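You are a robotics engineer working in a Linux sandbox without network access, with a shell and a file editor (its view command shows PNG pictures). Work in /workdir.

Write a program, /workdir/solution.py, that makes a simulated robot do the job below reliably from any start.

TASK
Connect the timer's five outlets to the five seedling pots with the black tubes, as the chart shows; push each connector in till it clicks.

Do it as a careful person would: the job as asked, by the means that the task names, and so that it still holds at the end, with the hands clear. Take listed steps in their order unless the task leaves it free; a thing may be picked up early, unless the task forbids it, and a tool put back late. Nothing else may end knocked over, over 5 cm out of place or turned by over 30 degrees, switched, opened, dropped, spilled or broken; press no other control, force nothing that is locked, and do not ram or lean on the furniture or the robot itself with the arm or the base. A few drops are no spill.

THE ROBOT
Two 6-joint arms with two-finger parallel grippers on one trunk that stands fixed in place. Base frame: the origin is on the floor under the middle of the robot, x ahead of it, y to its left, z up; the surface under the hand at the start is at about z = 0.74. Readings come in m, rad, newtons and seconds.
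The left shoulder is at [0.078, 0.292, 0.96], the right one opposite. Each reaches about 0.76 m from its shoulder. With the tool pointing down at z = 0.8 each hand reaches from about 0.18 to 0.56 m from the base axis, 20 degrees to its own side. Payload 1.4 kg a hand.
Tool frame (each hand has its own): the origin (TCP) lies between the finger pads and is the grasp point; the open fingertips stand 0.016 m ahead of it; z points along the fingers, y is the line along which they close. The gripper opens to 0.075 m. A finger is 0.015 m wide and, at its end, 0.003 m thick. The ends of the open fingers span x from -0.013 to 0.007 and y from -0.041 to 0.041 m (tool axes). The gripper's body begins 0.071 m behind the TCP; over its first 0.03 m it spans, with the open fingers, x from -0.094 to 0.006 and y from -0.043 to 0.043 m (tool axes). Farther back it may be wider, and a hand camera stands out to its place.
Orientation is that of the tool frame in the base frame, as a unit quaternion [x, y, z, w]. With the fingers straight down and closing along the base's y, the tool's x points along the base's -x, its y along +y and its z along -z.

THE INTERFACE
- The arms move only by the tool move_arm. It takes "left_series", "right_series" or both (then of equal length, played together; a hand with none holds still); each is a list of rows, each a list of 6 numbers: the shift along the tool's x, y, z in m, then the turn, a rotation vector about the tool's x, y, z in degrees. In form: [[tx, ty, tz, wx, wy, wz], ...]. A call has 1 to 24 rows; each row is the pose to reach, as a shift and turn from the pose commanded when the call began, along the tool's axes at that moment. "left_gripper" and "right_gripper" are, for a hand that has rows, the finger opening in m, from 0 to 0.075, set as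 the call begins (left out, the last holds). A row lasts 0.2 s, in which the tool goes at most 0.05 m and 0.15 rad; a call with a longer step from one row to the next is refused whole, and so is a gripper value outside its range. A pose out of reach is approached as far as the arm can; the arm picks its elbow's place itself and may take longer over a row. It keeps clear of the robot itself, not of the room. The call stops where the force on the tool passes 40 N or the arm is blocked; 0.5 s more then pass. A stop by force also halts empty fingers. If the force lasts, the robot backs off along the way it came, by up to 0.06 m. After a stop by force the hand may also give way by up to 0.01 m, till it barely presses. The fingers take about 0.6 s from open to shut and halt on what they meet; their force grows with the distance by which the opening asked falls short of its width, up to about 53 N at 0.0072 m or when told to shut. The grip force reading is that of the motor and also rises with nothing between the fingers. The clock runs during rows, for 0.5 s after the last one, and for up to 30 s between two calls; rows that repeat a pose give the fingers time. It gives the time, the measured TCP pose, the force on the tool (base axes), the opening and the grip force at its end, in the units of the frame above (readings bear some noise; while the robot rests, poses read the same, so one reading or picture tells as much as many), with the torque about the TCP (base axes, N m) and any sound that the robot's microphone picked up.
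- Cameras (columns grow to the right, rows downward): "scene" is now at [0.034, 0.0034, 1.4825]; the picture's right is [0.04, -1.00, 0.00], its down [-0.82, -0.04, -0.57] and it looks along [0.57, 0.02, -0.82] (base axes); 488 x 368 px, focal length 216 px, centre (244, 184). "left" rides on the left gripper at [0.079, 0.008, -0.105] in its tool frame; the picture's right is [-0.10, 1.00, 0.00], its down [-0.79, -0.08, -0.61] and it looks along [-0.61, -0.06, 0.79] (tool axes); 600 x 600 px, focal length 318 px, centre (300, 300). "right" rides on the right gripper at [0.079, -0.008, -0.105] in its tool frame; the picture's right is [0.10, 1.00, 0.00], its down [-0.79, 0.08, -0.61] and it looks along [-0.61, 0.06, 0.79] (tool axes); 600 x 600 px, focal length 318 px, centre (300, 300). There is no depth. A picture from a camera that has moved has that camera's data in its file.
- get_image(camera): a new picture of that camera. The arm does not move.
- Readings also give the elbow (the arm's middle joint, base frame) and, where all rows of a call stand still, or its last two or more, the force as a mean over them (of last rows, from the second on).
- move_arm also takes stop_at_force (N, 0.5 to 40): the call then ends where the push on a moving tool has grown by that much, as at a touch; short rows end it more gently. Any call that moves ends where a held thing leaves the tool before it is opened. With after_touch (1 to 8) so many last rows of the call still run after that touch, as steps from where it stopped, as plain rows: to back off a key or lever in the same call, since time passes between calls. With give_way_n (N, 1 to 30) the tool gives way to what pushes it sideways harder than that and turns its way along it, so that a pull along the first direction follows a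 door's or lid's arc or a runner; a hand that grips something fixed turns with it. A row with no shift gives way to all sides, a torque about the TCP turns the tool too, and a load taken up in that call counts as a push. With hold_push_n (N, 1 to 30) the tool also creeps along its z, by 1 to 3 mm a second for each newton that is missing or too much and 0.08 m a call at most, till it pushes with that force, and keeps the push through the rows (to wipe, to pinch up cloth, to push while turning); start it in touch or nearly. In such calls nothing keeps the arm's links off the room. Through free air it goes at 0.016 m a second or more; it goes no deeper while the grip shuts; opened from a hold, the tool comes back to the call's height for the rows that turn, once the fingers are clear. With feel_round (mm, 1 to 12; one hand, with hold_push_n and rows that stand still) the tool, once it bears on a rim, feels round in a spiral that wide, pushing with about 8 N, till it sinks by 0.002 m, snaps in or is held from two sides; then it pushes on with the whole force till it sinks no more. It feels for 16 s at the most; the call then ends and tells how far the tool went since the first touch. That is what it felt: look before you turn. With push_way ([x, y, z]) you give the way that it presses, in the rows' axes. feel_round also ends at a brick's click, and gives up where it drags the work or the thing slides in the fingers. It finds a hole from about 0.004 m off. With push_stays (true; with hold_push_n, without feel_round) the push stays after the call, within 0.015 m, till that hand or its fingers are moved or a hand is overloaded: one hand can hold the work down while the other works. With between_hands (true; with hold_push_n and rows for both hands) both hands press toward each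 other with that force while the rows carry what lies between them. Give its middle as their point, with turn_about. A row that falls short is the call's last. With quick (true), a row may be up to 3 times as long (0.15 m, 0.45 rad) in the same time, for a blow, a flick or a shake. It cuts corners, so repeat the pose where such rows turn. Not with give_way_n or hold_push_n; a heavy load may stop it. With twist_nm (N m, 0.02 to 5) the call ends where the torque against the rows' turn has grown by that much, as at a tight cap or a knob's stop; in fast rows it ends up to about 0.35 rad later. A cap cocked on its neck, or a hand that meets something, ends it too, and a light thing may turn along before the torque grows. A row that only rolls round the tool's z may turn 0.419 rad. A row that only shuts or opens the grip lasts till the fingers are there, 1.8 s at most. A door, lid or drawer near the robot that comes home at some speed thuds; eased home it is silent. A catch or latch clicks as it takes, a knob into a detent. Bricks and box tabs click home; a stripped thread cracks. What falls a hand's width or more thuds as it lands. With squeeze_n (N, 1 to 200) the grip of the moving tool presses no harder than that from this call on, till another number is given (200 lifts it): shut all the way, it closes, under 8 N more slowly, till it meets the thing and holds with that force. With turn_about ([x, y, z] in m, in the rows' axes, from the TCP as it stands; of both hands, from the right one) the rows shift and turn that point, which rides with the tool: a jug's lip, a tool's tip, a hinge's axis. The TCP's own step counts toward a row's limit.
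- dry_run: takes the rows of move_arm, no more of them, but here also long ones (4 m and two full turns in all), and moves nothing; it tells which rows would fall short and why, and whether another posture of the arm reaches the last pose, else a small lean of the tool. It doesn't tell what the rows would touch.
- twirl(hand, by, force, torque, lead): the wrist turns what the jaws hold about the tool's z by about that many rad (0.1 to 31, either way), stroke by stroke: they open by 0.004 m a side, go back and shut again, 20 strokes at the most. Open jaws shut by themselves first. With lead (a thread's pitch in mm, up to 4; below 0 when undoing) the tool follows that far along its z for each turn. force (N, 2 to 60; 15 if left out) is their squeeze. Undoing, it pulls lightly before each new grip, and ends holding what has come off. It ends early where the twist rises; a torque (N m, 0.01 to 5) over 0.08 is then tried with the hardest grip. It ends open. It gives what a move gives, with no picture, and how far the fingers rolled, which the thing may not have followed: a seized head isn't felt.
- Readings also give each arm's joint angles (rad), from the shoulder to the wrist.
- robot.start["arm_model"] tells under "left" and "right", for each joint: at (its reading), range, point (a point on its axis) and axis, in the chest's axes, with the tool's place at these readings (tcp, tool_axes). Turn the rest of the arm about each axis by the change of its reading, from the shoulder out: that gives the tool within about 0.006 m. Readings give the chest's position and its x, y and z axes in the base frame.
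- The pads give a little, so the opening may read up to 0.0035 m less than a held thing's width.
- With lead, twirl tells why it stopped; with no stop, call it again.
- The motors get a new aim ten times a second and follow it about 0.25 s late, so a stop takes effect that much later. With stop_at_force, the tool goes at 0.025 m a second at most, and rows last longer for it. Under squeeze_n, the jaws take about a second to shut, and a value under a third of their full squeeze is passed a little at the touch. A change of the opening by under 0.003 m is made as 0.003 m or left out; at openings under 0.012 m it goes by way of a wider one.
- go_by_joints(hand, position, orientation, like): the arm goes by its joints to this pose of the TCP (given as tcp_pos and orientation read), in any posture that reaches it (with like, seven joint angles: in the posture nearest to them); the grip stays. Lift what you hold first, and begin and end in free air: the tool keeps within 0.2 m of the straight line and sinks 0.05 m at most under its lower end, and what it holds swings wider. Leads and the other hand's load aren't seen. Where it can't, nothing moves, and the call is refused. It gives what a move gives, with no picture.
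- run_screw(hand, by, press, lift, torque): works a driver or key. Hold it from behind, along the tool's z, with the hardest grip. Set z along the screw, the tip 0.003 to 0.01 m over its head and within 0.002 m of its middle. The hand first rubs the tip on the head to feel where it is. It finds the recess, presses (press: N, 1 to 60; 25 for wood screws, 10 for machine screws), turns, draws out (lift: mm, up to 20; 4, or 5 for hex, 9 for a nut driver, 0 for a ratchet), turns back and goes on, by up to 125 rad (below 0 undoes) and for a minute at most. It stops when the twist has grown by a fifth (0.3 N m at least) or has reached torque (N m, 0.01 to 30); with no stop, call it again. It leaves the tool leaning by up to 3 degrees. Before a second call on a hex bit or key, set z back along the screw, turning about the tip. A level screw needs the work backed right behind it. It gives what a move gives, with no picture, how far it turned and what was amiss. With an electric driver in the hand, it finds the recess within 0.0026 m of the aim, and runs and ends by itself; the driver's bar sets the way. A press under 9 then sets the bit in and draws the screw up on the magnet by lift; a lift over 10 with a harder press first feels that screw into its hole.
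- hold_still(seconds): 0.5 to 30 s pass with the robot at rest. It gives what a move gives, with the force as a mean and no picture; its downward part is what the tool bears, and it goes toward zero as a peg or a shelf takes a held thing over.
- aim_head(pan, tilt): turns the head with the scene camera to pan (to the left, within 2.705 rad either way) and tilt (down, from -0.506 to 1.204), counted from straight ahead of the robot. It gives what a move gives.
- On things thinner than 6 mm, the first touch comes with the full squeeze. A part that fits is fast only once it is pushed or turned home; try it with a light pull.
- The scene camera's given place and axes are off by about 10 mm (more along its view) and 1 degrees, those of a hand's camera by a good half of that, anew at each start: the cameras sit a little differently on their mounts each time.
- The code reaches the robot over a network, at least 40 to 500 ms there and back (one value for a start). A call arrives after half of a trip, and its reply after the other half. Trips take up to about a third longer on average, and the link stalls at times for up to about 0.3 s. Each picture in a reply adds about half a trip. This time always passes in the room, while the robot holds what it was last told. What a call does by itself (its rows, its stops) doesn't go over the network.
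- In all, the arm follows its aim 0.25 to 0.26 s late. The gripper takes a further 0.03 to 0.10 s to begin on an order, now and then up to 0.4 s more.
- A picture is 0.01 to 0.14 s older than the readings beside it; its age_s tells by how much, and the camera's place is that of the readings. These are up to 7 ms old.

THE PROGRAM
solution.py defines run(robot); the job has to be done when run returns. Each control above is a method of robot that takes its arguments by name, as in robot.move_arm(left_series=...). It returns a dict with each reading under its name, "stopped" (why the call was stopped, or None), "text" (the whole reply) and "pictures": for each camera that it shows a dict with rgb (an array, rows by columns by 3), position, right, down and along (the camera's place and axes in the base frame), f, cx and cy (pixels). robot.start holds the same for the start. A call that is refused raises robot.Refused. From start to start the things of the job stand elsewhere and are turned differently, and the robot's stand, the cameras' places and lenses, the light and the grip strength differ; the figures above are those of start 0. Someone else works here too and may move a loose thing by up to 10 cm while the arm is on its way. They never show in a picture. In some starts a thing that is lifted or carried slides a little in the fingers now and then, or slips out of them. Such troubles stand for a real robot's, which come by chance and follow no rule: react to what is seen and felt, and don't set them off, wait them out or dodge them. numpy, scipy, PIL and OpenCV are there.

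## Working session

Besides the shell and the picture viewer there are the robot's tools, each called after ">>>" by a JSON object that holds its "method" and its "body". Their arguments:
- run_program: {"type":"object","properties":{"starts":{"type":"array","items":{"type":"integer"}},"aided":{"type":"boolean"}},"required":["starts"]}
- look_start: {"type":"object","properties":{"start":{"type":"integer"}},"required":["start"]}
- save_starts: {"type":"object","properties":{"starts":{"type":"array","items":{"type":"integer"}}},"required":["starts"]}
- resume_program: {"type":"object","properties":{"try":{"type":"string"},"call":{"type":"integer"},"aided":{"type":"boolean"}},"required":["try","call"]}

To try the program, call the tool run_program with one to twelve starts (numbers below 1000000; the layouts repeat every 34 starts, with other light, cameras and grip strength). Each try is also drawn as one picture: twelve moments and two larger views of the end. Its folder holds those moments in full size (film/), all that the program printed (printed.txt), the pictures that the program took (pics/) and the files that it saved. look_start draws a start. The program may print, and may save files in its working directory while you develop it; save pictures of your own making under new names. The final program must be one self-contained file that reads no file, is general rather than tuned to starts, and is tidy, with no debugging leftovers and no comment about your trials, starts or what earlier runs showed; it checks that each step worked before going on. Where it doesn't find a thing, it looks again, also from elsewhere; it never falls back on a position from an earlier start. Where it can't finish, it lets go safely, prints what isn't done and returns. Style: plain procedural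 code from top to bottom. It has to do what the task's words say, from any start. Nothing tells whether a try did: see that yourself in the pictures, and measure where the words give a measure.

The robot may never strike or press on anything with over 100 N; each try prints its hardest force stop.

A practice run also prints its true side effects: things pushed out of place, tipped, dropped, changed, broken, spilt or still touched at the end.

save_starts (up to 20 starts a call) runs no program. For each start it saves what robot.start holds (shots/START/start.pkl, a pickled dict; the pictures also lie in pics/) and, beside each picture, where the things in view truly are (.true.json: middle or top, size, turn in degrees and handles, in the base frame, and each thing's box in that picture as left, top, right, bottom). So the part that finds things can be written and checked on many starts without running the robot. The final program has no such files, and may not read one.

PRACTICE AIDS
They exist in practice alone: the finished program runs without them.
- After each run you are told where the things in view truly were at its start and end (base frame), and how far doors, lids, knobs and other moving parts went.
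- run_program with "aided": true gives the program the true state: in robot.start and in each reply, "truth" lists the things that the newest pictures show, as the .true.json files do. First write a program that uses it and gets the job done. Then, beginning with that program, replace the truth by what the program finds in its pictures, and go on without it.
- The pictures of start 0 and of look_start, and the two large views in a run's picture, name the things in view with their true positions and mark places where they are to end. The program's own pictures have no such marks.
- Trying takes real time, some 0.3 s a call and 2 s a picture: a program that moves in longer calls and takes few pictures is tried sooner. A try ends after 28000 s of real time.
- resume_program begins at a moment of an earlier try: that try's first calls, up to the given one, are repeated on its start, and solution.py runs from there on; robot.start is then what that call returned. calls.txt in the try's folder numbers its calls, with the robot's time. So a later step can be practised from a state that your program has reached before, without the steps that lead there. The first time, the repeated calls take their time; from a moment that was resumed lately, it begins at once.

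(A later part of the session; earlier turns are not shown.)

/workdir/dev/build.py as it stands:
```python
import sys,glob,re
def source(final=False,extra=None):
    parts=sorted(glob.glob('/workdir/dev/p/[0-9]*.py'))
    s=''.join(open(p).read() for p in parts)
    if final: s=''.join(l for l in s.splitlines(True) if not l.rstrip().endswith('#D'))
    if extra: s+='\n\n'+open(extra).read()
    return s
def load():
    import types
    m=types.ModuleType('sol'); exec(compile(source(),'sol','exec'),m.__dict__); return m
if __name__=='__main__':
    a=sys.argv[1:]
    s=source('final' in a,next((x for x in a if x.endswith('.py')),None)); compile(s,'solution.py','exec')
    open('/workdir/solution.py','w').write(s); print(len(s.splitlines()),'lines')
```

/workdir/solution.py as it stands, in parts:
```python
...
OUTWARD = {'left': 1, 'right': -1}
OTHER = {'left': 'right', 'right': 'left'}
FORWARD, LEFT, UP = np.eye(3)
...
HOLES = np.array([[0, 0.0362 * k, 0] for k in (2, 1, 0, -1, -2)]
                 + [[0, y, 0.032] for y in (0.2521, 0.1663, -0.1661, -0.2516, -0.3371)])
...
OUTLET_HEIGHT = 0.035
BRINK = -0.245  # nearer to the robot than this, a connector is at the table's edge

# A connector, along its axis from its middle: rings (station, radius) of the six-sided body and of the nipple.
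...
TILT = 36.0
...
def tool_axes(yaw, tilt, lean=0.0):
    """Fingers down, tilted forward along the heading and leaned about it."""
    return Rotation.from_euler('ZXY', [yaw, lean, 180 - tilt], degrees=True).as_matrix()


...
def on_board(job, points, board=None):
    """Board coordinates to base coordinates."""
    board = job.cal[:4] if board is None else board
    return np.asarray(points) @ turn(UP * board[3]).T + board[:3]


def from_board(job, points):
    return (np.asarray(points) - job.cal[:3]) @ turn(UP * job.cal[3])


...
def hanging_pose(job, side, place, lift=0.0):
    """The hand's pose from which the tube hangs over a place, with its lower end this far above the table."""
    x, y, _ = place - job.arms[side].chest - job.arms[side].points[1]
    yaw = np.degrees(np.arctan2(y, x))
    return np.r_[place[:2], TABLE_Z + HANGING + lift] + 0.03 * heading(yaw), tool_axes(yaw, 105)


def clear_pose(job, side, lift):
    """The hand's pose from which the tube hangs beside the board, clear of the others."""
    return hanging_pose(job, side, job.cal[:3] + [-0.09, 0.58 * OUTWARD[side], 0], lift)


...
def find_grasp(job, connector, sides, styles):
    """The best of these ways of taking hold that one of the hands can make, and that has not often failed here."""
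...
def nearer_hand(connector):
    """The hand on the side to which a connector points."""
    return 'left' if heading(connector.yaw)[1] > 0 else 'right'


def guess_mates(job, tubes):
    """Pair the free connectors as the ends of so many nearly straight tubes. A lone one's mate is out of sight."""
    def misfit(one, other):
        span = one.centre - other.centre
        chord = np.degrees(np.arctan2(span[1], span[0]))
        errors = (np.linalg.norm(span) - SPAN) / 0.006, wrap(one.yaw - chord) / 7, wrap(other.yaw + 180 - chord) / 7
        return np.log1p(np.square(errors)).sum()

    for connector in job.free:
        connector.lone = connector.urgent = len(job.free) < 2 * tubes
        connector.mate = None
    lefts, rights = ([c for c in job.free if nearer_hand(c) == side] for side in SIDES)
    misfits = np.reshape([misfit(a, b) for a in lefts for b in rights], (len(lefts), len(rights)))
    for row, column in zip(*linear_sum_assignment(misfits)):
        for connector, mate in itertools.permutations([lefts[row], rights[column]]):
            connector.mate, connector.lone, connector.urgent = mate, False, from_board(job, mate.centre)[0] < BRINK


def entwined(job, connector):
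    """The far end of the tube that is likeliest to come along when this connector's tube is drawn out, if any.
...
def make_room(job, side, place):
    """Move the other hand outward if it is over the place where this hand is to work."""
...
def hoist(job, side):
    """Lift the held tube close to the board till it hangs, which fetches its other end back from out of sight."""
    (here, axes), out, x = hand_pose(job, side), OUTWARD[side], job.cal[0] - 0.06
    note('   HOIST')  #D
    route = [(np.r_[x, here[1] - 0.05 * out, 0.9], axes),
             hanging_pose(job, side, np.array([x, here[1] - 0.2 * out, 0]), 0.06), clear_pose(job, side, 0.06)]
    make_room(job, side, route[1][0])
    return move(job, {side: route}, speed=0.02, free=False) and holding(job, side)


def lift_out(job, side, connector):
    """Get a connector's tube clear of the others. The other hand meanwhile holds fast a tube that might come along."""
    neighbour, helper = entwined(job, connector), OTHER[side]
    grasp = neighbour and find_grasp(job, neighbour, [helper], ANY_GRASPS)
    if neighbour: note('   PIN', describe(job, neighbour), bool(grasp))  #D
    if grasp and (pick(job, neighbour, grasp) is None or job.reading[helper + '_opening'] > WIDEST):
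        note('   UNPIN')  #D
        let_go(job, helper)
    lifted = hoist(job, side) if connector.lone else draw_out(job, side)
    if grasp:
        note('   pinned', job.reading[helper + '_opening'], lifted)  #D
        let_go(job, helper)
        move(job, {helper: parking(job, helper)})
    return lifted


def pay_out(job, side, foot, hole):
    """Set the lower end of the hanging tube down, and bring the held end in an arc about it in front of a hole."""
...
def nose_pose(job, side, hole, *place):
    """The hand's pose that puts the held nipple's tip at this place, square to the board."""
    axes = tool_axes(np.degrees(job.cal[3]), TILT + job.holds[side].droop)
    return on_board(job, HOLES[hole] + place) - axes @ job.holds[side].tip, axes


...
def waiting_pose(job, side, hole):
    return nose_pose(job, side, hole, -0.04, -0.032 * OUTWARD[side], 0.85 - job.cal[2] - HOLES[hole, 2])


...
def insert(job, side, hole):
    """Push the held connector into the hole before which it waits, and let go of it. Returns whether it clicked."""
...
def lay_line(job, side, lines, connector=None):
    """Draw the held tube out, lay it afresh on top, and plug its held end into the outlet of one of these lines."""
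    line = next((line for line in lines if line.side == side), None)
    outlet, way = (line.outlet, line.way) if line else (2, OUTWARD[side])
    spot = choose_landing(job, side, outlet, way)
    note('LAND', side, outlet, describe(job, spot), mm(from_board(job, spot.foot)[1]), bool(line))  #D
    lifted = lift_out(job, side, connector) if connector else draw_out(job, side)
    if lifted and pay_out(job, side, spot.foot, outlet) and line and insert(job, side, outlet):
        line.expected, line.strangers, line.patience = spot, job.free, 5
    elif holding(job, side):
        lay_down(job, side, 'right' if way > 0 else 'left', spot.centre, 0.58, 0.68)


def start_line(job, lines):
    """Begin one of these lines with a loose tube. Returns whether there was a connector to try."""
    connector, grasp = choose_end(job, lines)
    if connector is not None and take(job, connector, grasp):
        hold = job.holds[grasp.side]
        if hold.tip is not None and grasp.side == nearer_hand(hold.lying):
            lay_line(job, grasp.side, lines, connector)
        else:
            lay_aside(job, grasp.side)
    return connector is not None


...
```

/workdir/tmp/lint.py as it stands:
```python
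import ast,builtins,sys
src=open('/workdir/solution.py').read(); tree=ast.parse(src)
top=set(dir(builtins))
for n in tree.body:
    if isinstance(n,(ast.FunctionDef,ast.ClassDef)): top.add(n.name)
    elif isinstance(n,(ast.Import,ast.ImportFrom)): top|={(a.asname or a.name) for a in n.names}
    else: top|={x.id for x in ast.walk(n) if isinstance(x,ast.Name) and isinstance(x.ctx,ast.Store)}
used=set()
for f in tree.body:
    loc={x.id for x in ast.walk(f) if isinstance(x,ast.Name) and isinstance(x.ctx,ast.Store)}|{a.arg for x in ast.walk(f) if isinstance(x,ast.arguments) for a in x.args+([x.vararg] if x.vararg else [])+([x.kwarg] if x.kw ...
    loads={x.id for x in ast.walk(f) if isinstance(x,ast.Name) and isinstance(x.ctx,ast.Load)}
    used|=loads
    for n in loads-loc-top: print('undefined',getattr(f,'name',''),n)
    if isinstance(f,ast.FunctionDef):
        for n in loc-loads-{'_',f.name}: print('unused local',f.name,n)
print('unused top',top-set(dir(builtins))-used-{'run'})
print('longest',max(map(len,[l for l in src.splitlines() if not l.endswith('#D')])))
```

View /workdir/tmp/b.png

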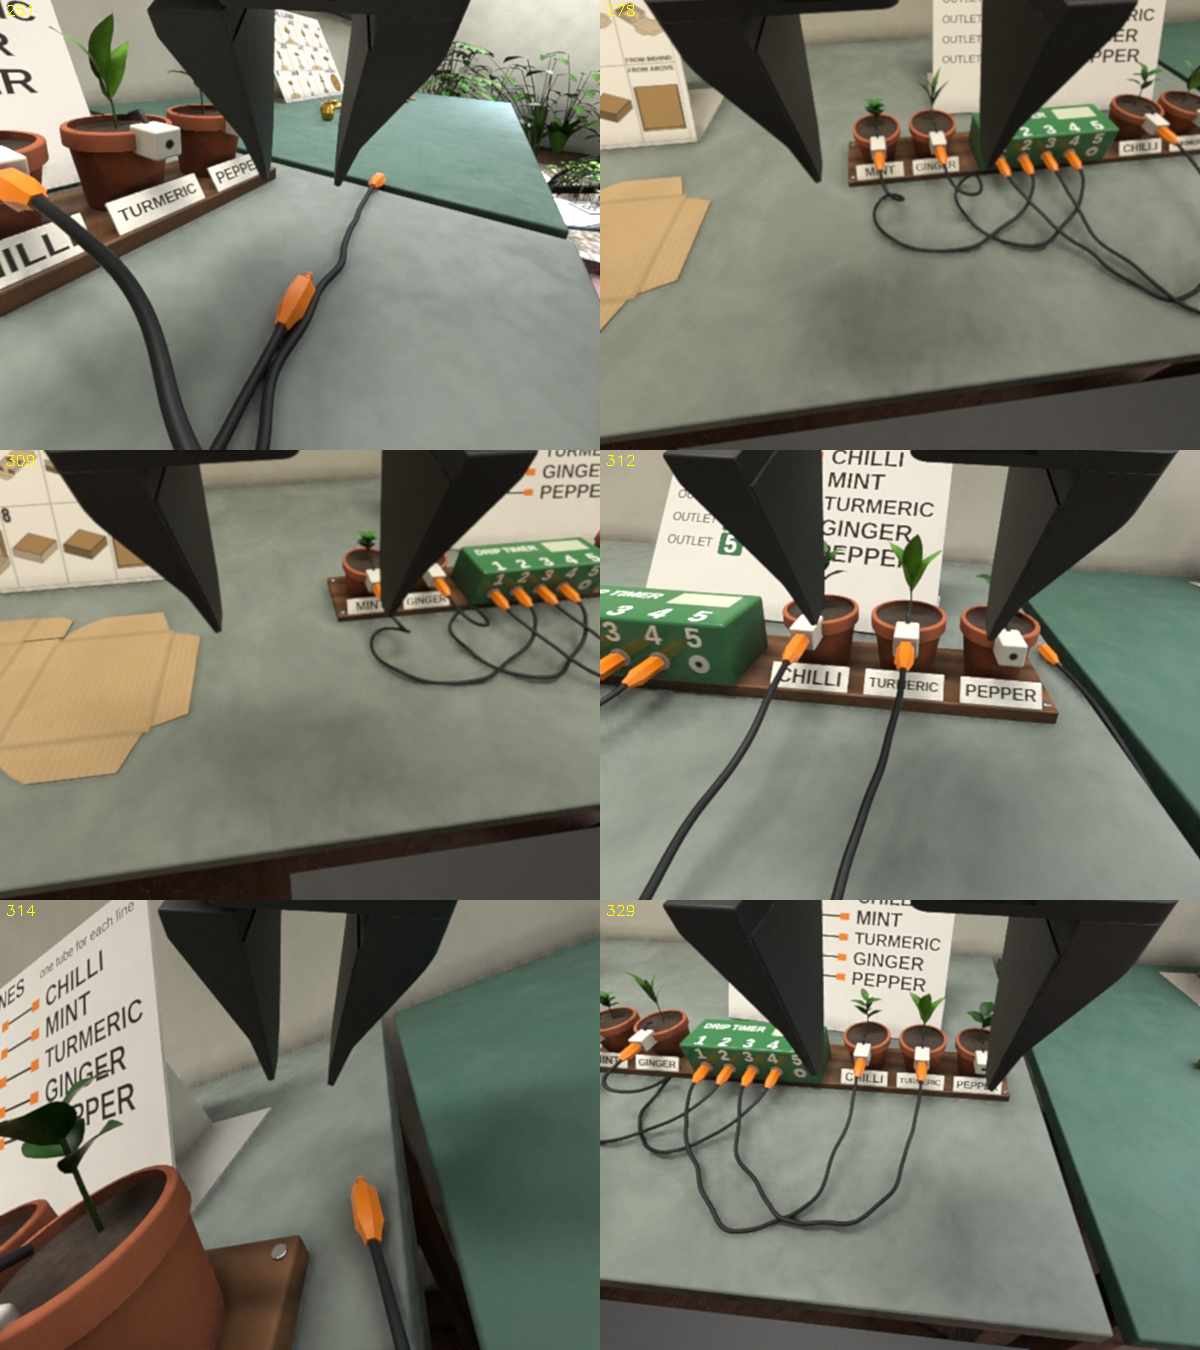

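```bash
cd /workdir && cp -r dev/p dev/p_v13 && cat > tmp/e3.py <<'E'
import glob
def rep(old,new):
    hits=[p for p in glob.glob('dev/p/*.py') if old in open(p).read()]
    assert len(hits)==1,(old[:50],hits)
    s=open(hits[0]).read(); assert s.count(old)==1; open(hits[0],'w').write(s.replace(old,new))
rep("BRINK = -0.245  # nearer to the robot than this, a connector is at the table's edge\n",
    "BRINK, SIDE_BRINK = -0.245, -0.415  # nearer to the robot or further right, a connector is at the table's edge\n")
rep("""            connector.mate, connector.lone, connector.urgent = mate, False, from_board(job, mate.centre)[0] < BRINK
""","""            x, y, _ = from_board(job, [connector.centre, mate.centre]).T
            connector.mate, connector.lone, connector.urgent = mate, False, x[1] < BRINK or y.min() < SIDE_BRINK
""")
rep("""    return nose_pose(job, side, hole, -0.04, -0.032 * OUTWARD[side], 0.85 - job.cal[2] - HOLES[hole, 2])
""","""    place = on_board(job, HOLES[hole] + [-0.074, -0.032 * OUTWARD[side], 0])
    return np.r_[place[:2], 0.86], tool_axes(np.degrees(job.cal[3]), TILT)
""")
rep("""    route = [(np.r_[x, here[1] - 0.05 * out, 0.9], axes),
             hanging_pose(job, side, np.array([x, here[1] - 0.2 * out, 0]), 0.06), clear_pose(job, side, 0.06)]
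    make_room(job, side, route[1][0])
""","""    hanging = hanging_pose(job, side, np.array([x, here[1] - 0.2 * out, 0]), 0.06)
    make_room(job, side, hanging[0])
    route = [(np.r_[min(here[0], x), here[1], here[2]] * 0 + here + 0.06 * UP, axes), (np.r_[x, here[1] - 0.05 * out, 0.9], axes), hanging, clear_pose(job, side, 0.06)]
""".replace("np.r_[min(here[0], x), here[1], here[2]] * 0 + ",""))
rep("    neighbour, helper = entwined(job, connector), OTHER[side]\n","    neighbour, helper = side == nearer_hand(connector) and entwined(job, connector), OTHER[side]\n")
rep("""    if lifted and pay_out(job, side, spot.foot, outlet) and line and insert(job, side, outlet):
""","""    laid = lifted and pay_out(job, side, spot.foot, outlet)
    if laid and line and job.holds[side].tip is not None and insert(job, side, outlet):
""")
rep("        if hold.tip is not None and grasp.side == nearer_hand(hold.lying):\n","        if connector.lone or (hold.tip is not None and grasp.side == nearer_hand(hold.lying)):\n")
E
python3 tmp/e3.py && python3 dev/build.py final && python3 tmp/lint.py; grep -n -A8 "^def hoist" solution.py; cat > tmp/x_lone.py <<'E'
MAXTIME = 235
_choose = choose_end
VARIANTS = [(15, 36.0, 28, False), (180, 36.0, 0, False), (180, 12.0, 0, True), (40, 12.0, 0, False)]
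def choose_end(job, lines):
    connector, grasp = _choose(job, lines)
    if VARIANTS:
        twist, tilt, lean, other = VARIANTS.pop(0)
        styles = [(0, twist, tilt, lean), (0.1, -twist, tilt, -lean), (0.2, twist + 20, tilt, 0), (0.2, twist - 20, tilt, 0)]
        for c in [connector] + job.free:
            g = find_grasp(job, c, [OTHER[nearer_hand(c)] if other else nearer_hand(c)], styles)
            if g and c.clutter < 0.3:
                c.lone = True
                return c, g
    return connector, grasp
E
python3 dev/build.py tmp/x_lone.py; tail -20 solution.py | head -8
```

```text
1479 lines
unused top set()
longest 121
1117:def hoist(job, side):
1118-    """Lift the held tube close to the board till it hangs, which fetches its other end back from out of sight."""
1119-    (here, axes), out, x = hand_pose(job, side), OUTWARD[side], job.cal[0] - 0.06
1120-    hanging = hanging_pose(job, side, np.array([x, here[1] - 0.2 * out, 0]), 0.06)
1121-    make_room(job, side, hanging[0])
1122-    route = [(here + 0.06 * UP, axes), (np.r_[x, here[1] - 0.05 * out, 0.9], axes), hanging, clear_pose(job, side, 0.06)]
1123-    return move(job, {side: route}, speed=0.02, free=False) and holding(job, side)
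1124-
1125-
1555 lines
        note(traceback.format_exc()); print(traceback.format_exc()[-600:])  #D
    print('plugged', len(job.plugged), 'time', job.reading['time_s'])  #D
    move(job, {side: parking(job, side) for side in SIDES}, WIDE)
MAXTIME = 2600; FORCE = set()  #D


MAXTIME = 235
_choose = choose_end
```

>>> {"method": "run_program", "body": {"starts": [408,419], "aided": true}}

```text
start 408: the program ran to its end; ended at 278 s after 119 calls; force stops 0; side effects: none; picture: runs/050_start408/film.png
truly, at the start (base frame, m): drip tube middle [0.295, 0.009, 0.743]; tube connector middle [0.294, 0.263, 0.746], turned 0.0 degrees; tube connector middle [0.295, -0.245, 0.746], turned -180.0 degrees; drip tube middle [0.336, 0.051, 0.743]; tube connector middle [0.34, 0.305, 0.746], turned -1.0 degrees; tube connector middle [0.332, -0.203, 0.746], turned 179.0 degrees; drip tube middle [0.381, 0.158, 0.744]; tube connector middle [0.384, 0.411, 0.746], turned 2.0 degrees; tube connector middle [0.379, -0.096, 0.746], turned -177.0 degrees; drip tube middle [0.391, 0.062, 0.743]; tube connector middle [0.355, 0.313, 0.746], turned 10.0 degrees; tube connector middle [0.408, -0.191, 0.746], turned -177.0 degrees; drip tube middle [0.462, 0.082, 0.743]; tube connector middle [0.445, 0.336, 0.746], turned 4.0 degrees; tube connector middle [0.479, -0.171, 0.746], turned -176.0 degrees
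truly, at the end (base frame, m): drip tube middle [0.295, 0.009, 0.743]; tube connector middle [0.294, 0.263, 0.746], turned 0.0 degrees; tube connector middle [0.295, -0.245, 0.746], turned -180.0 degrees; drip tube middle [0.333, 0.051, 0.743]; tube connector middle [0.34, 0.305, 0.746], turned -1.0 degrees; tube connector middle [0.332, -0.203, 0.746], turned -179.0 degrees; drip tube middle [0.389, 0.157, 0.744]; tube connector middle [0.384, 0.411, 0.746], turned 2.0 degrees; tube connector middle [0.38, -0.097, 0.746], turned 175.0 degrees; drip tube middle [0.391, 0.061, 0.743]; tube connector middle [0.355, 0.312, 0.746], turned 8.0 degrees; tube connector middle [0.409, -0.192, 0.746], turned -178.0 degrees; drip tube middle [0.392, -0.062, 0.749]; tube connector middle [0.446, -0.276, 0.747], turned -98.0 degrees; tube connector middle [0.423, 0.187, 0.746], turned -7.0 degrees; brown sampler box lid flap middle [0.445, 0.613, 0.741], turned to 0.0 degrees (shut 90.0, open 0.0)
truly, parts that move: brown sampler box lid flap turns from 90 (shut) to 0 (open) degrees: 0 at the start, 0 to 0 on the way, 0 at the end
Not finished: time. Outlets not connected: [1, 2, 3, 4, 5]
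plugged 0 time 272.9

start 419: the program ran to its end; ended at 255 s after 108 calls; force stops 0; side effects: none; picture: runs/050_start419/film.png
truly, at the start (base frame, m): drip tube middle [0.291, -0.15, 0.743]; tube connector middle [0.282, 0.103, 0.746], turned 2.0 degrees; tube connector middle [0.299, -0.404, 0.746], turned -178.0 degrees; drip tube middle [0.319, -0.045, 0.743]; tube connector middle [0.29, 0.208, 0.746], turned 6.0 degrees; tube connector middle [0.347, -0.297, 0.746], turned -174.0 degrees; drip tube middle [0.366, -0.139, 0.743]; tube connector middle [0.355, 0.115, 0.746], turned 3.0 degrees; tube connector middle [0.378, -0.392, 0.746], turned -177.0 degrees; drip tube middle [0.41, -0.104, 0.743]; tube connector middle [0.412, 0.15, 0.746], turned 0.0 degrees; tube connector middle [0.409, -0.358, 0.746], turned 180.0 degrees; drip tube middle [0.457, -0.095, 0.743]; tube connector middle [0.442, 0.158, 0.746], turned 3.0 degrees; tube connector middle [0.471, -0.349, 0.746], turned -177.0 degrees; brown sampler box lid flap middle [0.445, 0.463, 0.741], turned to 0.0 degrees (shut 90.0, open 0.0)
truly, at the end (base frame, m): drip tube middle [0.291, -0.15, 0.743]; tube connector middle [0.282, 0.103, 0.746], turned 2.0 degrees; tube connector middle [0.299, -0.404, 0.746], turned -178.0 degrees; drip tube middle [0.472, 0.143, 0.798]; tube connector middle [0.33, 0.165, 0.747], turned -178.0 degrees; tube connector middle [0.468, 0.277, 0.753], turned 30.0 degrees; drip tube middle [0.368, -0.139, 0.743]; tube connector middle [0.355, 0.115, 0.746], turned 2.0 degrees; tube connector middle [0.378, -0.392, 0.746], turned -177.0 degrees; drip tube middle [0.41, -0.104, 0.743]; tube connector middle [0.412, 0.15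, 0.746], turned 0.0 degrees; tube connector middle [0.411, -0.358, 0.746], turned -179.0 degrees; drip tube middle [0.353, -0.12, 0.744]; tube connector middle [0.362, -0.373, 0.746], turned -177.0 degrees; tube connector middle [0.323, 0.132, 0.746], turned 13.0 degrees; brown sampler box right lid wing middle [0.349, 0.561, 0.741], turned to 0.0 degrees (shut 90.0, open 0.0)
truly, parts that move: brown sampler box lid flap turns from 90 (shut) to 0 (open) degrees: 0 at the start, 0 to 0 on the way, 0 at the end; brown sampler box right lid wing turns from 90 (shut) to 0 (open) degrees: 0 at the start, 0 to 0 on the way, 0 at the end; brown sampler box lid turns from 90 (shut) to 0 (open) degrees: 0 at the start, 0 to 0 on the way, 0 at the end; brown sampler box right back ear turns from 90 (shut) to 0 (open) degrees: 0 at the start, 0 to 0 on the way, 0 at the end; brown sampler box back wall turns from 90 (shut) to 0 (open) degrees: -0 at the start, -0 to -0 on the way, -0 at the end
Not finished: time. Outlets not connected: [1, 2, 3, 4, 5]
plugged 0 time 249.7
```

```bash
cd /workdir && cat dev/p/80_act.py | head -330
```

```text
# ---------------------------------------------------------------- taking hold

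def holding(job, side):
    """Whether a hand still has the connector that it took."""
    if side in job.holds and job.reading[side + '_opening'] < 0.009:
        job.loose = SimpleNamespace(centre=hand_pose(job, side)[0], yaw=job.holds.pop(side).lying.yaw)
        print('A connector has slipped out of the %s hand.' % side)
        note('   LOST', side)  #D
    return side in job.holds


def make_room(job, side, place):
    """Move the other hand outward if it is over the place where this hand is to work."""
    other = OTHER[side]
    position, axes = hand_pose(job, other)
    short = 0.24 - (position[1] - place[1]) * OUTWARD[other]
    if short > 0.02:
        move(job, {other: [(position + short * OUTWARD[other] * LEFT, axes)]})


def still_plugged(job, hole):
    """Whether a connector is seen in a hole. A finger may have hidden it from above, so a hand looks closely too."""
    if max(seated(job, view, hole) for view in job.above.values()) > 0.3:
        return True
    side = hand_for(job, hole, HOLES[hole, 1])
    make_room(job, side, on_board(job, HOLES[hole]))
    view = classify(look_from(job, side, (-0.1, HOLES[hole, 1], 0.89), 0, 30, 1))
    note('   CLOSE', hole, round(float(seated(job, view, hole)), 2))  #D
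    return seated(job, view, hole) > 0.3


def survey(job, look):
    """Look down on the table with both hands: which connectors are still plugged in, and which lie free."""
    for _ in range(2):  # a second time if the arms got in each other's way
        if move(job, {side: overhead(job, side, look) for side in SIDES}, WIDE, rest=1):
            break
    job.above = {side: register(job, take_picture(job, side)) for side in SIDES}
    for side, view in job.above.items():
        corner = on_board(job, [-0.02, 0.15 + 0.24 * OUTWARD[side], LYING_Z - job.cal[2]])
        table = rectify(view, view.rgb, corner, -0.004 * FORWARD, -0.004 * LEFT, (60, 75))
        if table.any(2).mean() > 0.3:
            view.arm.gray = np.median(table[table.any(2)], axis=0)
        classify(view)
    note('   seated', {hole: [round(seated(job, view, hole), 2) for view in job.above.values()] for hole in job.plugged})  #D
    for line in job.lines:
        for hole in job.plugged & {line.outlet, line.socket}:
            if not still_plugged(job, hole):
                print('The tube of outlet %d has come out at one end.' % (line.outlet + 1))
                job.plugged.remove(hole)
                line.patience = 0
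    job.free = merge([c for view in job.above.values() for c in find_connectors(job, view)])
    if LOG: pickle.dump(SimpleNamespace(**{**vars(job), 'robot': None, 'above': {s: SimpleNamespace(**{k: (a.astype(np.float16) if isinstance(a, np.ndarray) and a.size > 1e4 else a) for k, a in vars(v).items() if k not in ('rgb', 'lit', 'weight', 'orange')}) for s, v in job.above.items()}}), open('job%04d.pkl' % job.calls, 'wb'))  #D
    note('SURVEY', len(job.free), 't', job.reading['time_s'], 'plugged', job.plugged, [describe(job, c) for c in job.free])  #D


def pick(job, connector, grasp):
    """Close in on a connector with the hand's camera and shut the fingers on it. Returns it as last seen, or None."""
    side, target = grasp.side, connector
    note('PICK', describe(job, connector), side, grasp.twist, grasp.tilt, grasp.lean, 'call', job.calls)  #D
    make_room(job, side, connector.centre)
    for _ in range(3):
        position, axes = grasp_pose(connector, grasp)
        if collides(job, position, axes, grasp.opening, 0.001):
            return None
        move(job, {side: transit(job, side, position + 0.075 * UP, axes)}, grasp.opening, rest=1)
        sightings = find_connectors(job, register(job, take_picture(job, side)), connector)
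        sightings = [c for c in sightings if min(job.free, key=lambda old: difference(old, c)) is target]
        seen = min(sightings, key=lambda c: difference(c, connector), default=None)
        note('   hover', seen and (describe(job, seen), mm(seen.centre - connector.centre), round(seen.score, 2)), 'call', job.calls)  #D
        if seen is None or difference(seen, connector) > 0.045:
            return None
        settled, connector = difference(seen, connector) < 0.015, seen
        if settled:
            break
    position, axes = grasp_pose(connector, grasp)
    if np.linalg.norm(hand_pose(job, side)[0] - position - 0.075 * UP) > 0.03:
        return None
    if not move(job, {side: [(position + 0.025 * UP, axes)]}, speed=0.02, free=False):
        return None
    for height, speed in ((0.016, 0.025), (0.009, 0.025), (0.003, 0.005), (-0.002, 0.0015)):
        held_up = hand_pose(job, side)[0][2] > position[2] + height + 0.022
        if held_up or not steer(job, side, position + height * UP, axes, speed):
            return None
        note('   down', mm(hand_pose(job, side)[0] - position), job.reading[side + '_wrist_force'])  #D
    opening = set_grip(job, side, 0.0)
    note('   grip', opening, 'at', mm((hand_pose(job, side)[0] - position) @ connector_axes(connector.yaw)))  #D
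    return connector if opening > 0.009 else None


def inspect(hold, view):
    """Find the held nipple's tip in the tool frame; it is None if the connector does not sit well enough for pushing.

    A tail that stands high was lifted by its tube while the nose lay on the table.
    """
    position, axes = grasp_pose(SimpleNamespace(centre=np.zeros(3), yaw=0.0), PLAIN_GRASP)
    centre = hold.ahead * FORWARD - position
    (aside, above), score = find_root(view, view.tcp + view.tool @ (centre @ axes), view.tool @ axes.T)
    note('   held ahead', mm(hold.ahead), 'aside', mm(aside), 'above', mm(above), 'score', round(score, 2), 'call', view.call)  #D
    rise = min(above, 0.0015 - above)
    sound = score > 0.45 and abs(aside) < 0.0019 and -0.0041 < above < 0.0045 and abs(hold.ahead) < 0.006
    hold.tip, hold.droop = (centre + [NOSE, 0, rise]) @ axes if sound else None, np.degrees((above - rise) / (2 * NOSE))


def let_go(job, side):
    job.holds.pop(side, None)
    set_grip(job, side, min(job.reading[side + '_opening'] + 0.013, 0.026))
    position, axes = hand_pose(job, side)
    away = -0.025 if from_board(job, position)[0] > -0.05 else 0.0
    move(job, {side: [(position + [away, 0, height], axes) for height in (0.035, 0.07)]}, speed=0.025, free=False)


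def take(job, connector, grasp):
    """Pick a connector up. Its hold has a tip only if it is fit for pushing home. Returns whether it is held."""
    side, lying = grasp.side, pick(job, connector, grasp)
    job.tried.append((connector.centre, grasp))
    if lying is None:
        let_go(job, side)
        return False
    job.free = [c for c in job.free if c is not connector]
    tcp, tool = pose = hand_pose(job, side)
    ahead = (grasp_pose(lying, grasp)[0] - tcp) @ heading(lying.yaw)
    hold = job.holds[side] = SimpleNamespace(lying=lying, pose=pose, ahead=ahead, tip=None)
    move(job, {side: [(tcp + 0.025 * UP, tool)]}, speed=0.02, free=False, rest=1)
    if holding(job, side) and grasp.firm and job.reading[side + '_opening'] < WIDEST:
        inspect(hold, placed(take_picture(job, side), job.cal))
    return holding(job, side)


def lay_down(job, side, taker, pivot, length, longest):
    """Lay the held connector where the taker's hand can get it well, with its tube drawn out from a pivot."""
    here, here_axes = hand_pose(job, side)
    spot, position, axes = choose_spot(job, side, taker, pivot, length, longest)
    note('   lay down at', describe(job, spot))  #D
    make_room(job, side, position)
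    height = max(here[2], 0.83 if np.linalg.norm(position - here) > 0.08 else 0.78)
    clear = min(here[0], job.cal[0] - 0.06)
    route = [(np.r_[here[:2], max(here[2], 0.78)], here_axes), (np.r_[clear, here[1], height], here_axes),
             (np.r_[position[:2], height], axes), (position + 0.014 * UP, axes)]
    if move(job, {side: route}, speed=0.025, free=False):
        steer(job, side, position + 0.001 * UP, axes, 0.005)
    if holding(job, side):
        job.loose = spot
    let_go(job, side)


def lay_aside(job, side):
    """Pull the held end of a loose tube some way on, into the open, and lay it down."""
    taker = nearer_hand(job.holds[side].lying)
    lay_down(job, side, taker, hand_pose(job, side)[0] - 0.5 * OUTWARD[taker] * LEFT, 0.53, 0.75)


def draw_out(job, side):
    """Draw the held tube lengthwise from among the others, and lift it till it hangs. Returns whether it is still held.

    The hand stays low for as long as it can, so that no tube that lies on top is lifted and thrown. It bears away from
    the table's edge, since a tube that is twisted round the held one comes along.
    """
    (here, axes), out = hand_pose(job, side), OUTWARD[side]
    x, along = np.clip(here[0] + 0.02, 0.25, job.cal[0] - 0.1), tool_axes(90 * out, TILT)
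    if any(out * (HOLES[hole, 1] - from_board(job, here)[1]) > -0.03 for hole in job.plugged):
        first, height = np.r_[x, here[1] - 0.01 * out, 0.855], 0.86  # over the plugged tubes
    else:
        first, height = np.r_[x, here[1] + 0.05 * out, 0.8], 0.81
    far = np.array([job.cal[0] - 0.04, job.cal[1] + 0.8 * out, height])
    while out * (far - first)[1] > 0.03 and not reaches(job, side, far + 0.02 * out * LEFT, along):
        far = far + 0.02 * (first - far) / np.linalg.norm(first - far)
    route = [(first, axes), (far, along), clear_pose(job, side, 0.04)]
    return move(job, {side: route}, speed=0.03, free=False) and holding(job, side)


def hoist(job, side):
    """Lift the held tube close to the board till it hangs, which fetches its other end back from out of sight."""
    (here, axes), out, x = hand_pose(job, side), OUTWARD[side], job.cal[0] - 0.06
    note('   HOIST')  #D
    hanging = hanging_pose(job, side, np.array([x, here[1] - 0.2 * out, 0]), 0.06)
    make_room(job, side, hanging[0])
    route = [(here + 0.06 * UP, axes), (np.r_[x, here[1] - 0.05 * out, 0.9], axes), hanging, clear_pose(job, side, 0.06)]
    return move(job, {side: route}, speed=0.02, free=False) and holding(job, side)


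def lift_out(job, side, connector):
    """Get a connector's tube clear of the others. The other hand meanwhile holds fast a tube that might come along."""
    neighbour, helper = side == nearer_hand(connector) and entwined(job, connector), OTHER[side]
    grasp = neighbour and find_grasp(job, neighbour, [helper], ANY_GRASPS)
    if neighbour: note('   PIN', describe(job, neighbour), bool(grasp))  #D
    if grasp and (pick(job, neighbour, grasp) is None or job.reading[helper + '_opening'] > WIDEST):
        note('   UNPIN')  #D
        let_go(job, helper)
    lifted = hoist(job, side) if connector.lone else draw_out(job, side)
    if grasp:
        note('   pinned', job.reading[helper + '_opening'], lifted)  #D
        let_go(job, helper)
        move(job, {helper: parking(job, helper)})
    return lifted


def pay_out(job, side, foot, hole):
    """Set the lower end of the hanging tube down, and bring the held end in an arc about it in front of a hole."""
    (top, top_axes), (goal, goal_axes) = hanging_pose(job, side, foot), waiting_pose(job, side, hole)
    make_room(job, side, min(foot, goal, key=lambda place: OUTWARD[side] * place[1]))
    here, here_axes = hand_pose(job, side)
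    lift = 0.08 if np.linalg.norm(top - here) > 0.35 else 0.04
    route = [(here + (lift - 0.04) * UP, here_axes), hanging_pose(job, side, foot, lift)]
    for k in np.linspace(0, 1, 7):
        chord = top + k * (goal - top) - foot
        length = (1 - k) * np.linalg.norm(top - foot) + k * np.linalg.norm(goal - foot) - 0.05 * np.sin(np.pi * k)
        axes = turn(k * turn_vector(goal_axes @ top_axes.T)) @ top_axes
        route.append((foot + chord * length / np.linalg.norm(chord), axes))
    return move(job, {side: route}, speed=0.03, free=False) and holding(job, side)


def tethered(job, side, anchor, way):
    """Draw the held connector lightly away from a plugged one: if both belong to one tube, that holds the hand back."""
    hold, tail, yaw = job.holds[side], on_board(job, HOLES[anchor] - 0.03 * FORWARD), 98 * way
    direction = 0.995 * heading(yaw) + 0.1 * UP
    axes = turn(UP * np.radians(yaw - hold.lying.yaw)) @ hold.pose[1]
    route = [(np.r_[hold.pose[0][:2], 0.82], hold.pose[1])]
    route += [(tail + (TAUT + extra) * direction, axes) for extra in (-0.05, 0.035)]
    move(job, {side: route}, speed=0.02, free=False, rest=1)
    reached = np.linalg.norm(hand_pose(job, side)[0] - tail)
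    note('   TETHER', mm(reached), job.reading[side + '_wrist_force'], job.reading[side + '_opening'])  #D
    move(job, {side: [(tail + (TAUT - 0.085) * direction, axes)]}, speed=0.03, free=False)
    return holding(job, side) and abs(reached - TAUT) < 0.018


# ---------------------------------------------------------------- plugging in

def nose_place(job, side, hole):
    """Where the held nipple's tip is, measured from a hole."""
    tcp, tool = hand_pose(job, side)
    return from_board(job, tcp + tool @ job.holds[side].tip) - HOLES[hole]


def nose_pose(job, side, hole, *place):
    """The hand's pose that puts the held nipple's tip at this place, square to the board."""
    axes = tool_axes(np.degrees(job.cal[3]), TILT + job.holds[side].droop)
    return on_board(job, HOLES[hole] + place) - axes @ job.holds[side].tip, axes


def nose_jacobian(job, side):
    jacobian = kinematics(job.arms[side], joints(job, side))[2]
    jacobian[:3] += np.cross(jacobian[3:].T, hand_pose(job, side)[1] @ job.holds[side].tip).T
    return jacobian


def relax(job, side):
    play(job, {side: [joints(job, side) - job.arms[side].lag.mean(0)]})


def slide(job, side, hole, places, push):
    """Lead the nipple's tip through places while it bears on the board with a push (N)."""
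    arm, q, path = job.arms[side], joints(job, side), []
    load = push @ nose_jacobian(job, side)[:3] / STIFFNESS
    for place in places:
        last, q = q, solve(job, side, *nose_pose(job, side, hole, *place), q)[0]
        path.append(q + load - arm.lag.mean(0) + np.tanh((q - last) / 0.002) * (arm.lag[0] - arm.lag[1]) / 2)
    return play(job, {side: path}, speed=0.025)


def seek(job, side, hole, lift):
    """Stroke up and down over the hole with a light push, a little more aside each time, till the nipple is caught."""
    approach = [nose_pose(job, side, hole, x, 0, lift - SIGHT * x) for x in (-0.022, -0.012)]
    if not move(job, {side: approach}, speed=0.02, free=False):
        return False
    if not move(job, {side: [nose_pose(job, side, hole, 0.001, 0, lift)]}, speed=0.005, free=False):
        return False
    play(job, {side: [job.arms[side].command + LIGHT_PUSH * nose_jacobian(job, side)[0] / STIFFNESS] * 2}, speed=0.015)
    places, drag, sideways = [nose_place(job, side, hole)], 0.75, 0.0
    level = lift - SIGHT * places[0][0]
    way = 1 if places[0][2] < level else -1
    note('   touch', mm(places[0]), 'level', mm(level))  #D
    for aside in SEARCH * OUTWARD[side]:
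        if places[-1][0] > min(0.004 + places[0][0], 0.01) + 0.002 or abs(places[-1][2] - level) > 0.009:
            return False
        goal = np.array([places[-1][0], aside, level + 0.0033 * way])
        path = np.linspace(places[-1], goal, 10)
        path[1:-1] += 0.0025 * np.array([[0, np.cos(k * np.pi / 2), np.sin(k * np.pi / 2)] for k in range(8)])
        if not slide(job, side, hole, path, np.array([LIGHT_PUSH, sideways, drag * way])):
            return False
        places.append(nose_place(job, side, hole))
        note('   stroke', mm(goal[1:]), 'drag', round(drag, 1), 'side', round(sideways, 1), '->', mm(places[-1]))  #D
        sunk = max(place[0] for place in places[-2:]) - min(place[0] for place in places) > 0.0022
        if len(places) > 2 and drag > 2.2 and abs(places[-1][2] - places[-2][2]) < (0.0043 if sunk else 0.003):
            return abs(places[-1][1]) < 0.0055 and abs(places[-1][2] - level) < 0.006
        drag = np.clip(drag + 280 * way * (goal[2] - places[-1][2]), 0, 2.6)
        sideways, way = np.clip(sideways + 120 * (aside - places[-1][1]), -1.2, 1.2), -way
    return False


def one_newton(job, side):
    """How far the joints' command has to lie beyond their place for each newton that the nose pushes into the board."""
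    jacobian = nose_jacobian(job, side)
    return np.linalg.solve(jacobian, np.r_[0.0006 * FORWARD, 0, 0, 0]) + jacobian[0] / STIFFNESS


def push(job, side, hole, start, force):
    """Push the held connector in from a start with a force (N), rocking it about its tip. Returns False on a stop."""
    jacobian, newton = nose_jacobian(job, side), one_newton(job, side)
    rest = solve(job, side, *nose_pose(job, side, hole, *start), joints(job, side))[0] - job.arms[side].lag.mean(0)
    rocking = [np.linalg.solve(jacobian, 0.05 * np.array([0, 0, 0, 0, np.cos(a), np.sin(a)]))
               for a in np.arange(6) * np.pi / 3]
    path = [rest + force * newton + rock for rock in rocking] + [rest + force * newton, rest + 4 * newton]
    done = play(job, {side: path}, speed=0.03)  #D
    note('   push', force, mm(nose_place(job, side, hole) - start), job.heard, job.reading[side + '_opening'], done)  #D
    return done  #D
    return play(job, {side: path}, speed=0.03)


def push_home(job, side, hole):
    """Push firmly, and harder as long as the connector is on its way in. Returns whether it clicked."""
    start, job.heard = nose_place(job, side, hole), ''
    for force in (FIRM_PUSH, FIRM_PUSH + 3, FIRM_PUSH + 8):
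        done = push(job, side, hole, start, force)
        shift = nose_place(job, side, hole) - start
        if 'snap' in job.heard:
            if not done or shift[0] < 0.0065:
                push(job, side, hole, start, FIRM_PUSH)  # it has clicked, but may stand a little short of home
            return True
        if not done or np.linalg.norm(shift[1:]) > 0.005 or not 0.0017 < shift[0] < 0.012:
            break
    return False


def waiting_pose(job, side, hole):
    place = on_board(job, HOLES[hole] + [-0.074, -0.032 * OUTWARD[side], 0])
    return np.r_[place[:2], 0.86], tool_axes(np.degrees(job.cal[3]), TILT)


def carry(job, side, hole):
    """Bring the held connector before a hole. The hand nears the board before it turns, so the tube sweeps less."""
```

```bash
cd /workdir && ls dev/p runs/050_start419 && cat tmp/x_lone.py && cat runs/050_start419/printed.txt | head -80
```

```text
dev/p:
10_head.py
20_arm.py
30_cal.py
40_see.py
50_chart.py
60_setup.py
70_plan.py
80_act.py
90_main.py

runs/050_start419:
calls.txt
film
film.png
job0028.pkl
job0052.pkl
job0075.pkl
job0107.pkl
log.txt
pics
printed.txt
solution.py
view0005.pkl
view0007.pkl
view0009.pkl
view0011.pkl
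view0013.pkl
view0016.pkl
view0018.pkl
view0020.pkl
view0022.pkl
view0024.pkl
view0027.pkl
view0028.pkl
view0030.pkl
view0051.pkl
view0052.pkl
view0054.pkl
view0074.pkl
view0075.pkl
view0077.pkl
view0086.pkl
view0106.pkl
view0107.pkl
MAXTIME = 235
_choose = choose_end
VARIANTS = [(15, 36.0, 28, False), (180, 36.0, 0, False), (180, 12.0, 0, True), (40, 12.0, 0, False)]
def choose_end(job, lines):
    connector, grasp = _choose(job, lines)
    if VARIANTS:
        twist, tilt, lean, other = VARIANTS.pop(0)
        styles = [(0, twist, tilt, lean), (0.1, -twist, tilt, -lean), (0.2, twist + 20, tilt, 0), (0.2, twist - 20, tilt, 0)]
        for c in [connector] + job.free:
            g = find_grasp(job, c, [OTHER[nearer_hand(c)] if other else nearer_hand(c)], styles)
            if g and c.clutter < 0.3:
                c.lone = True
                return c, g
    return connector, grasp
Not finished: time. Outlets not connected: [1, 2, 3, 4, 5]
plugged 0 time 249.7
```

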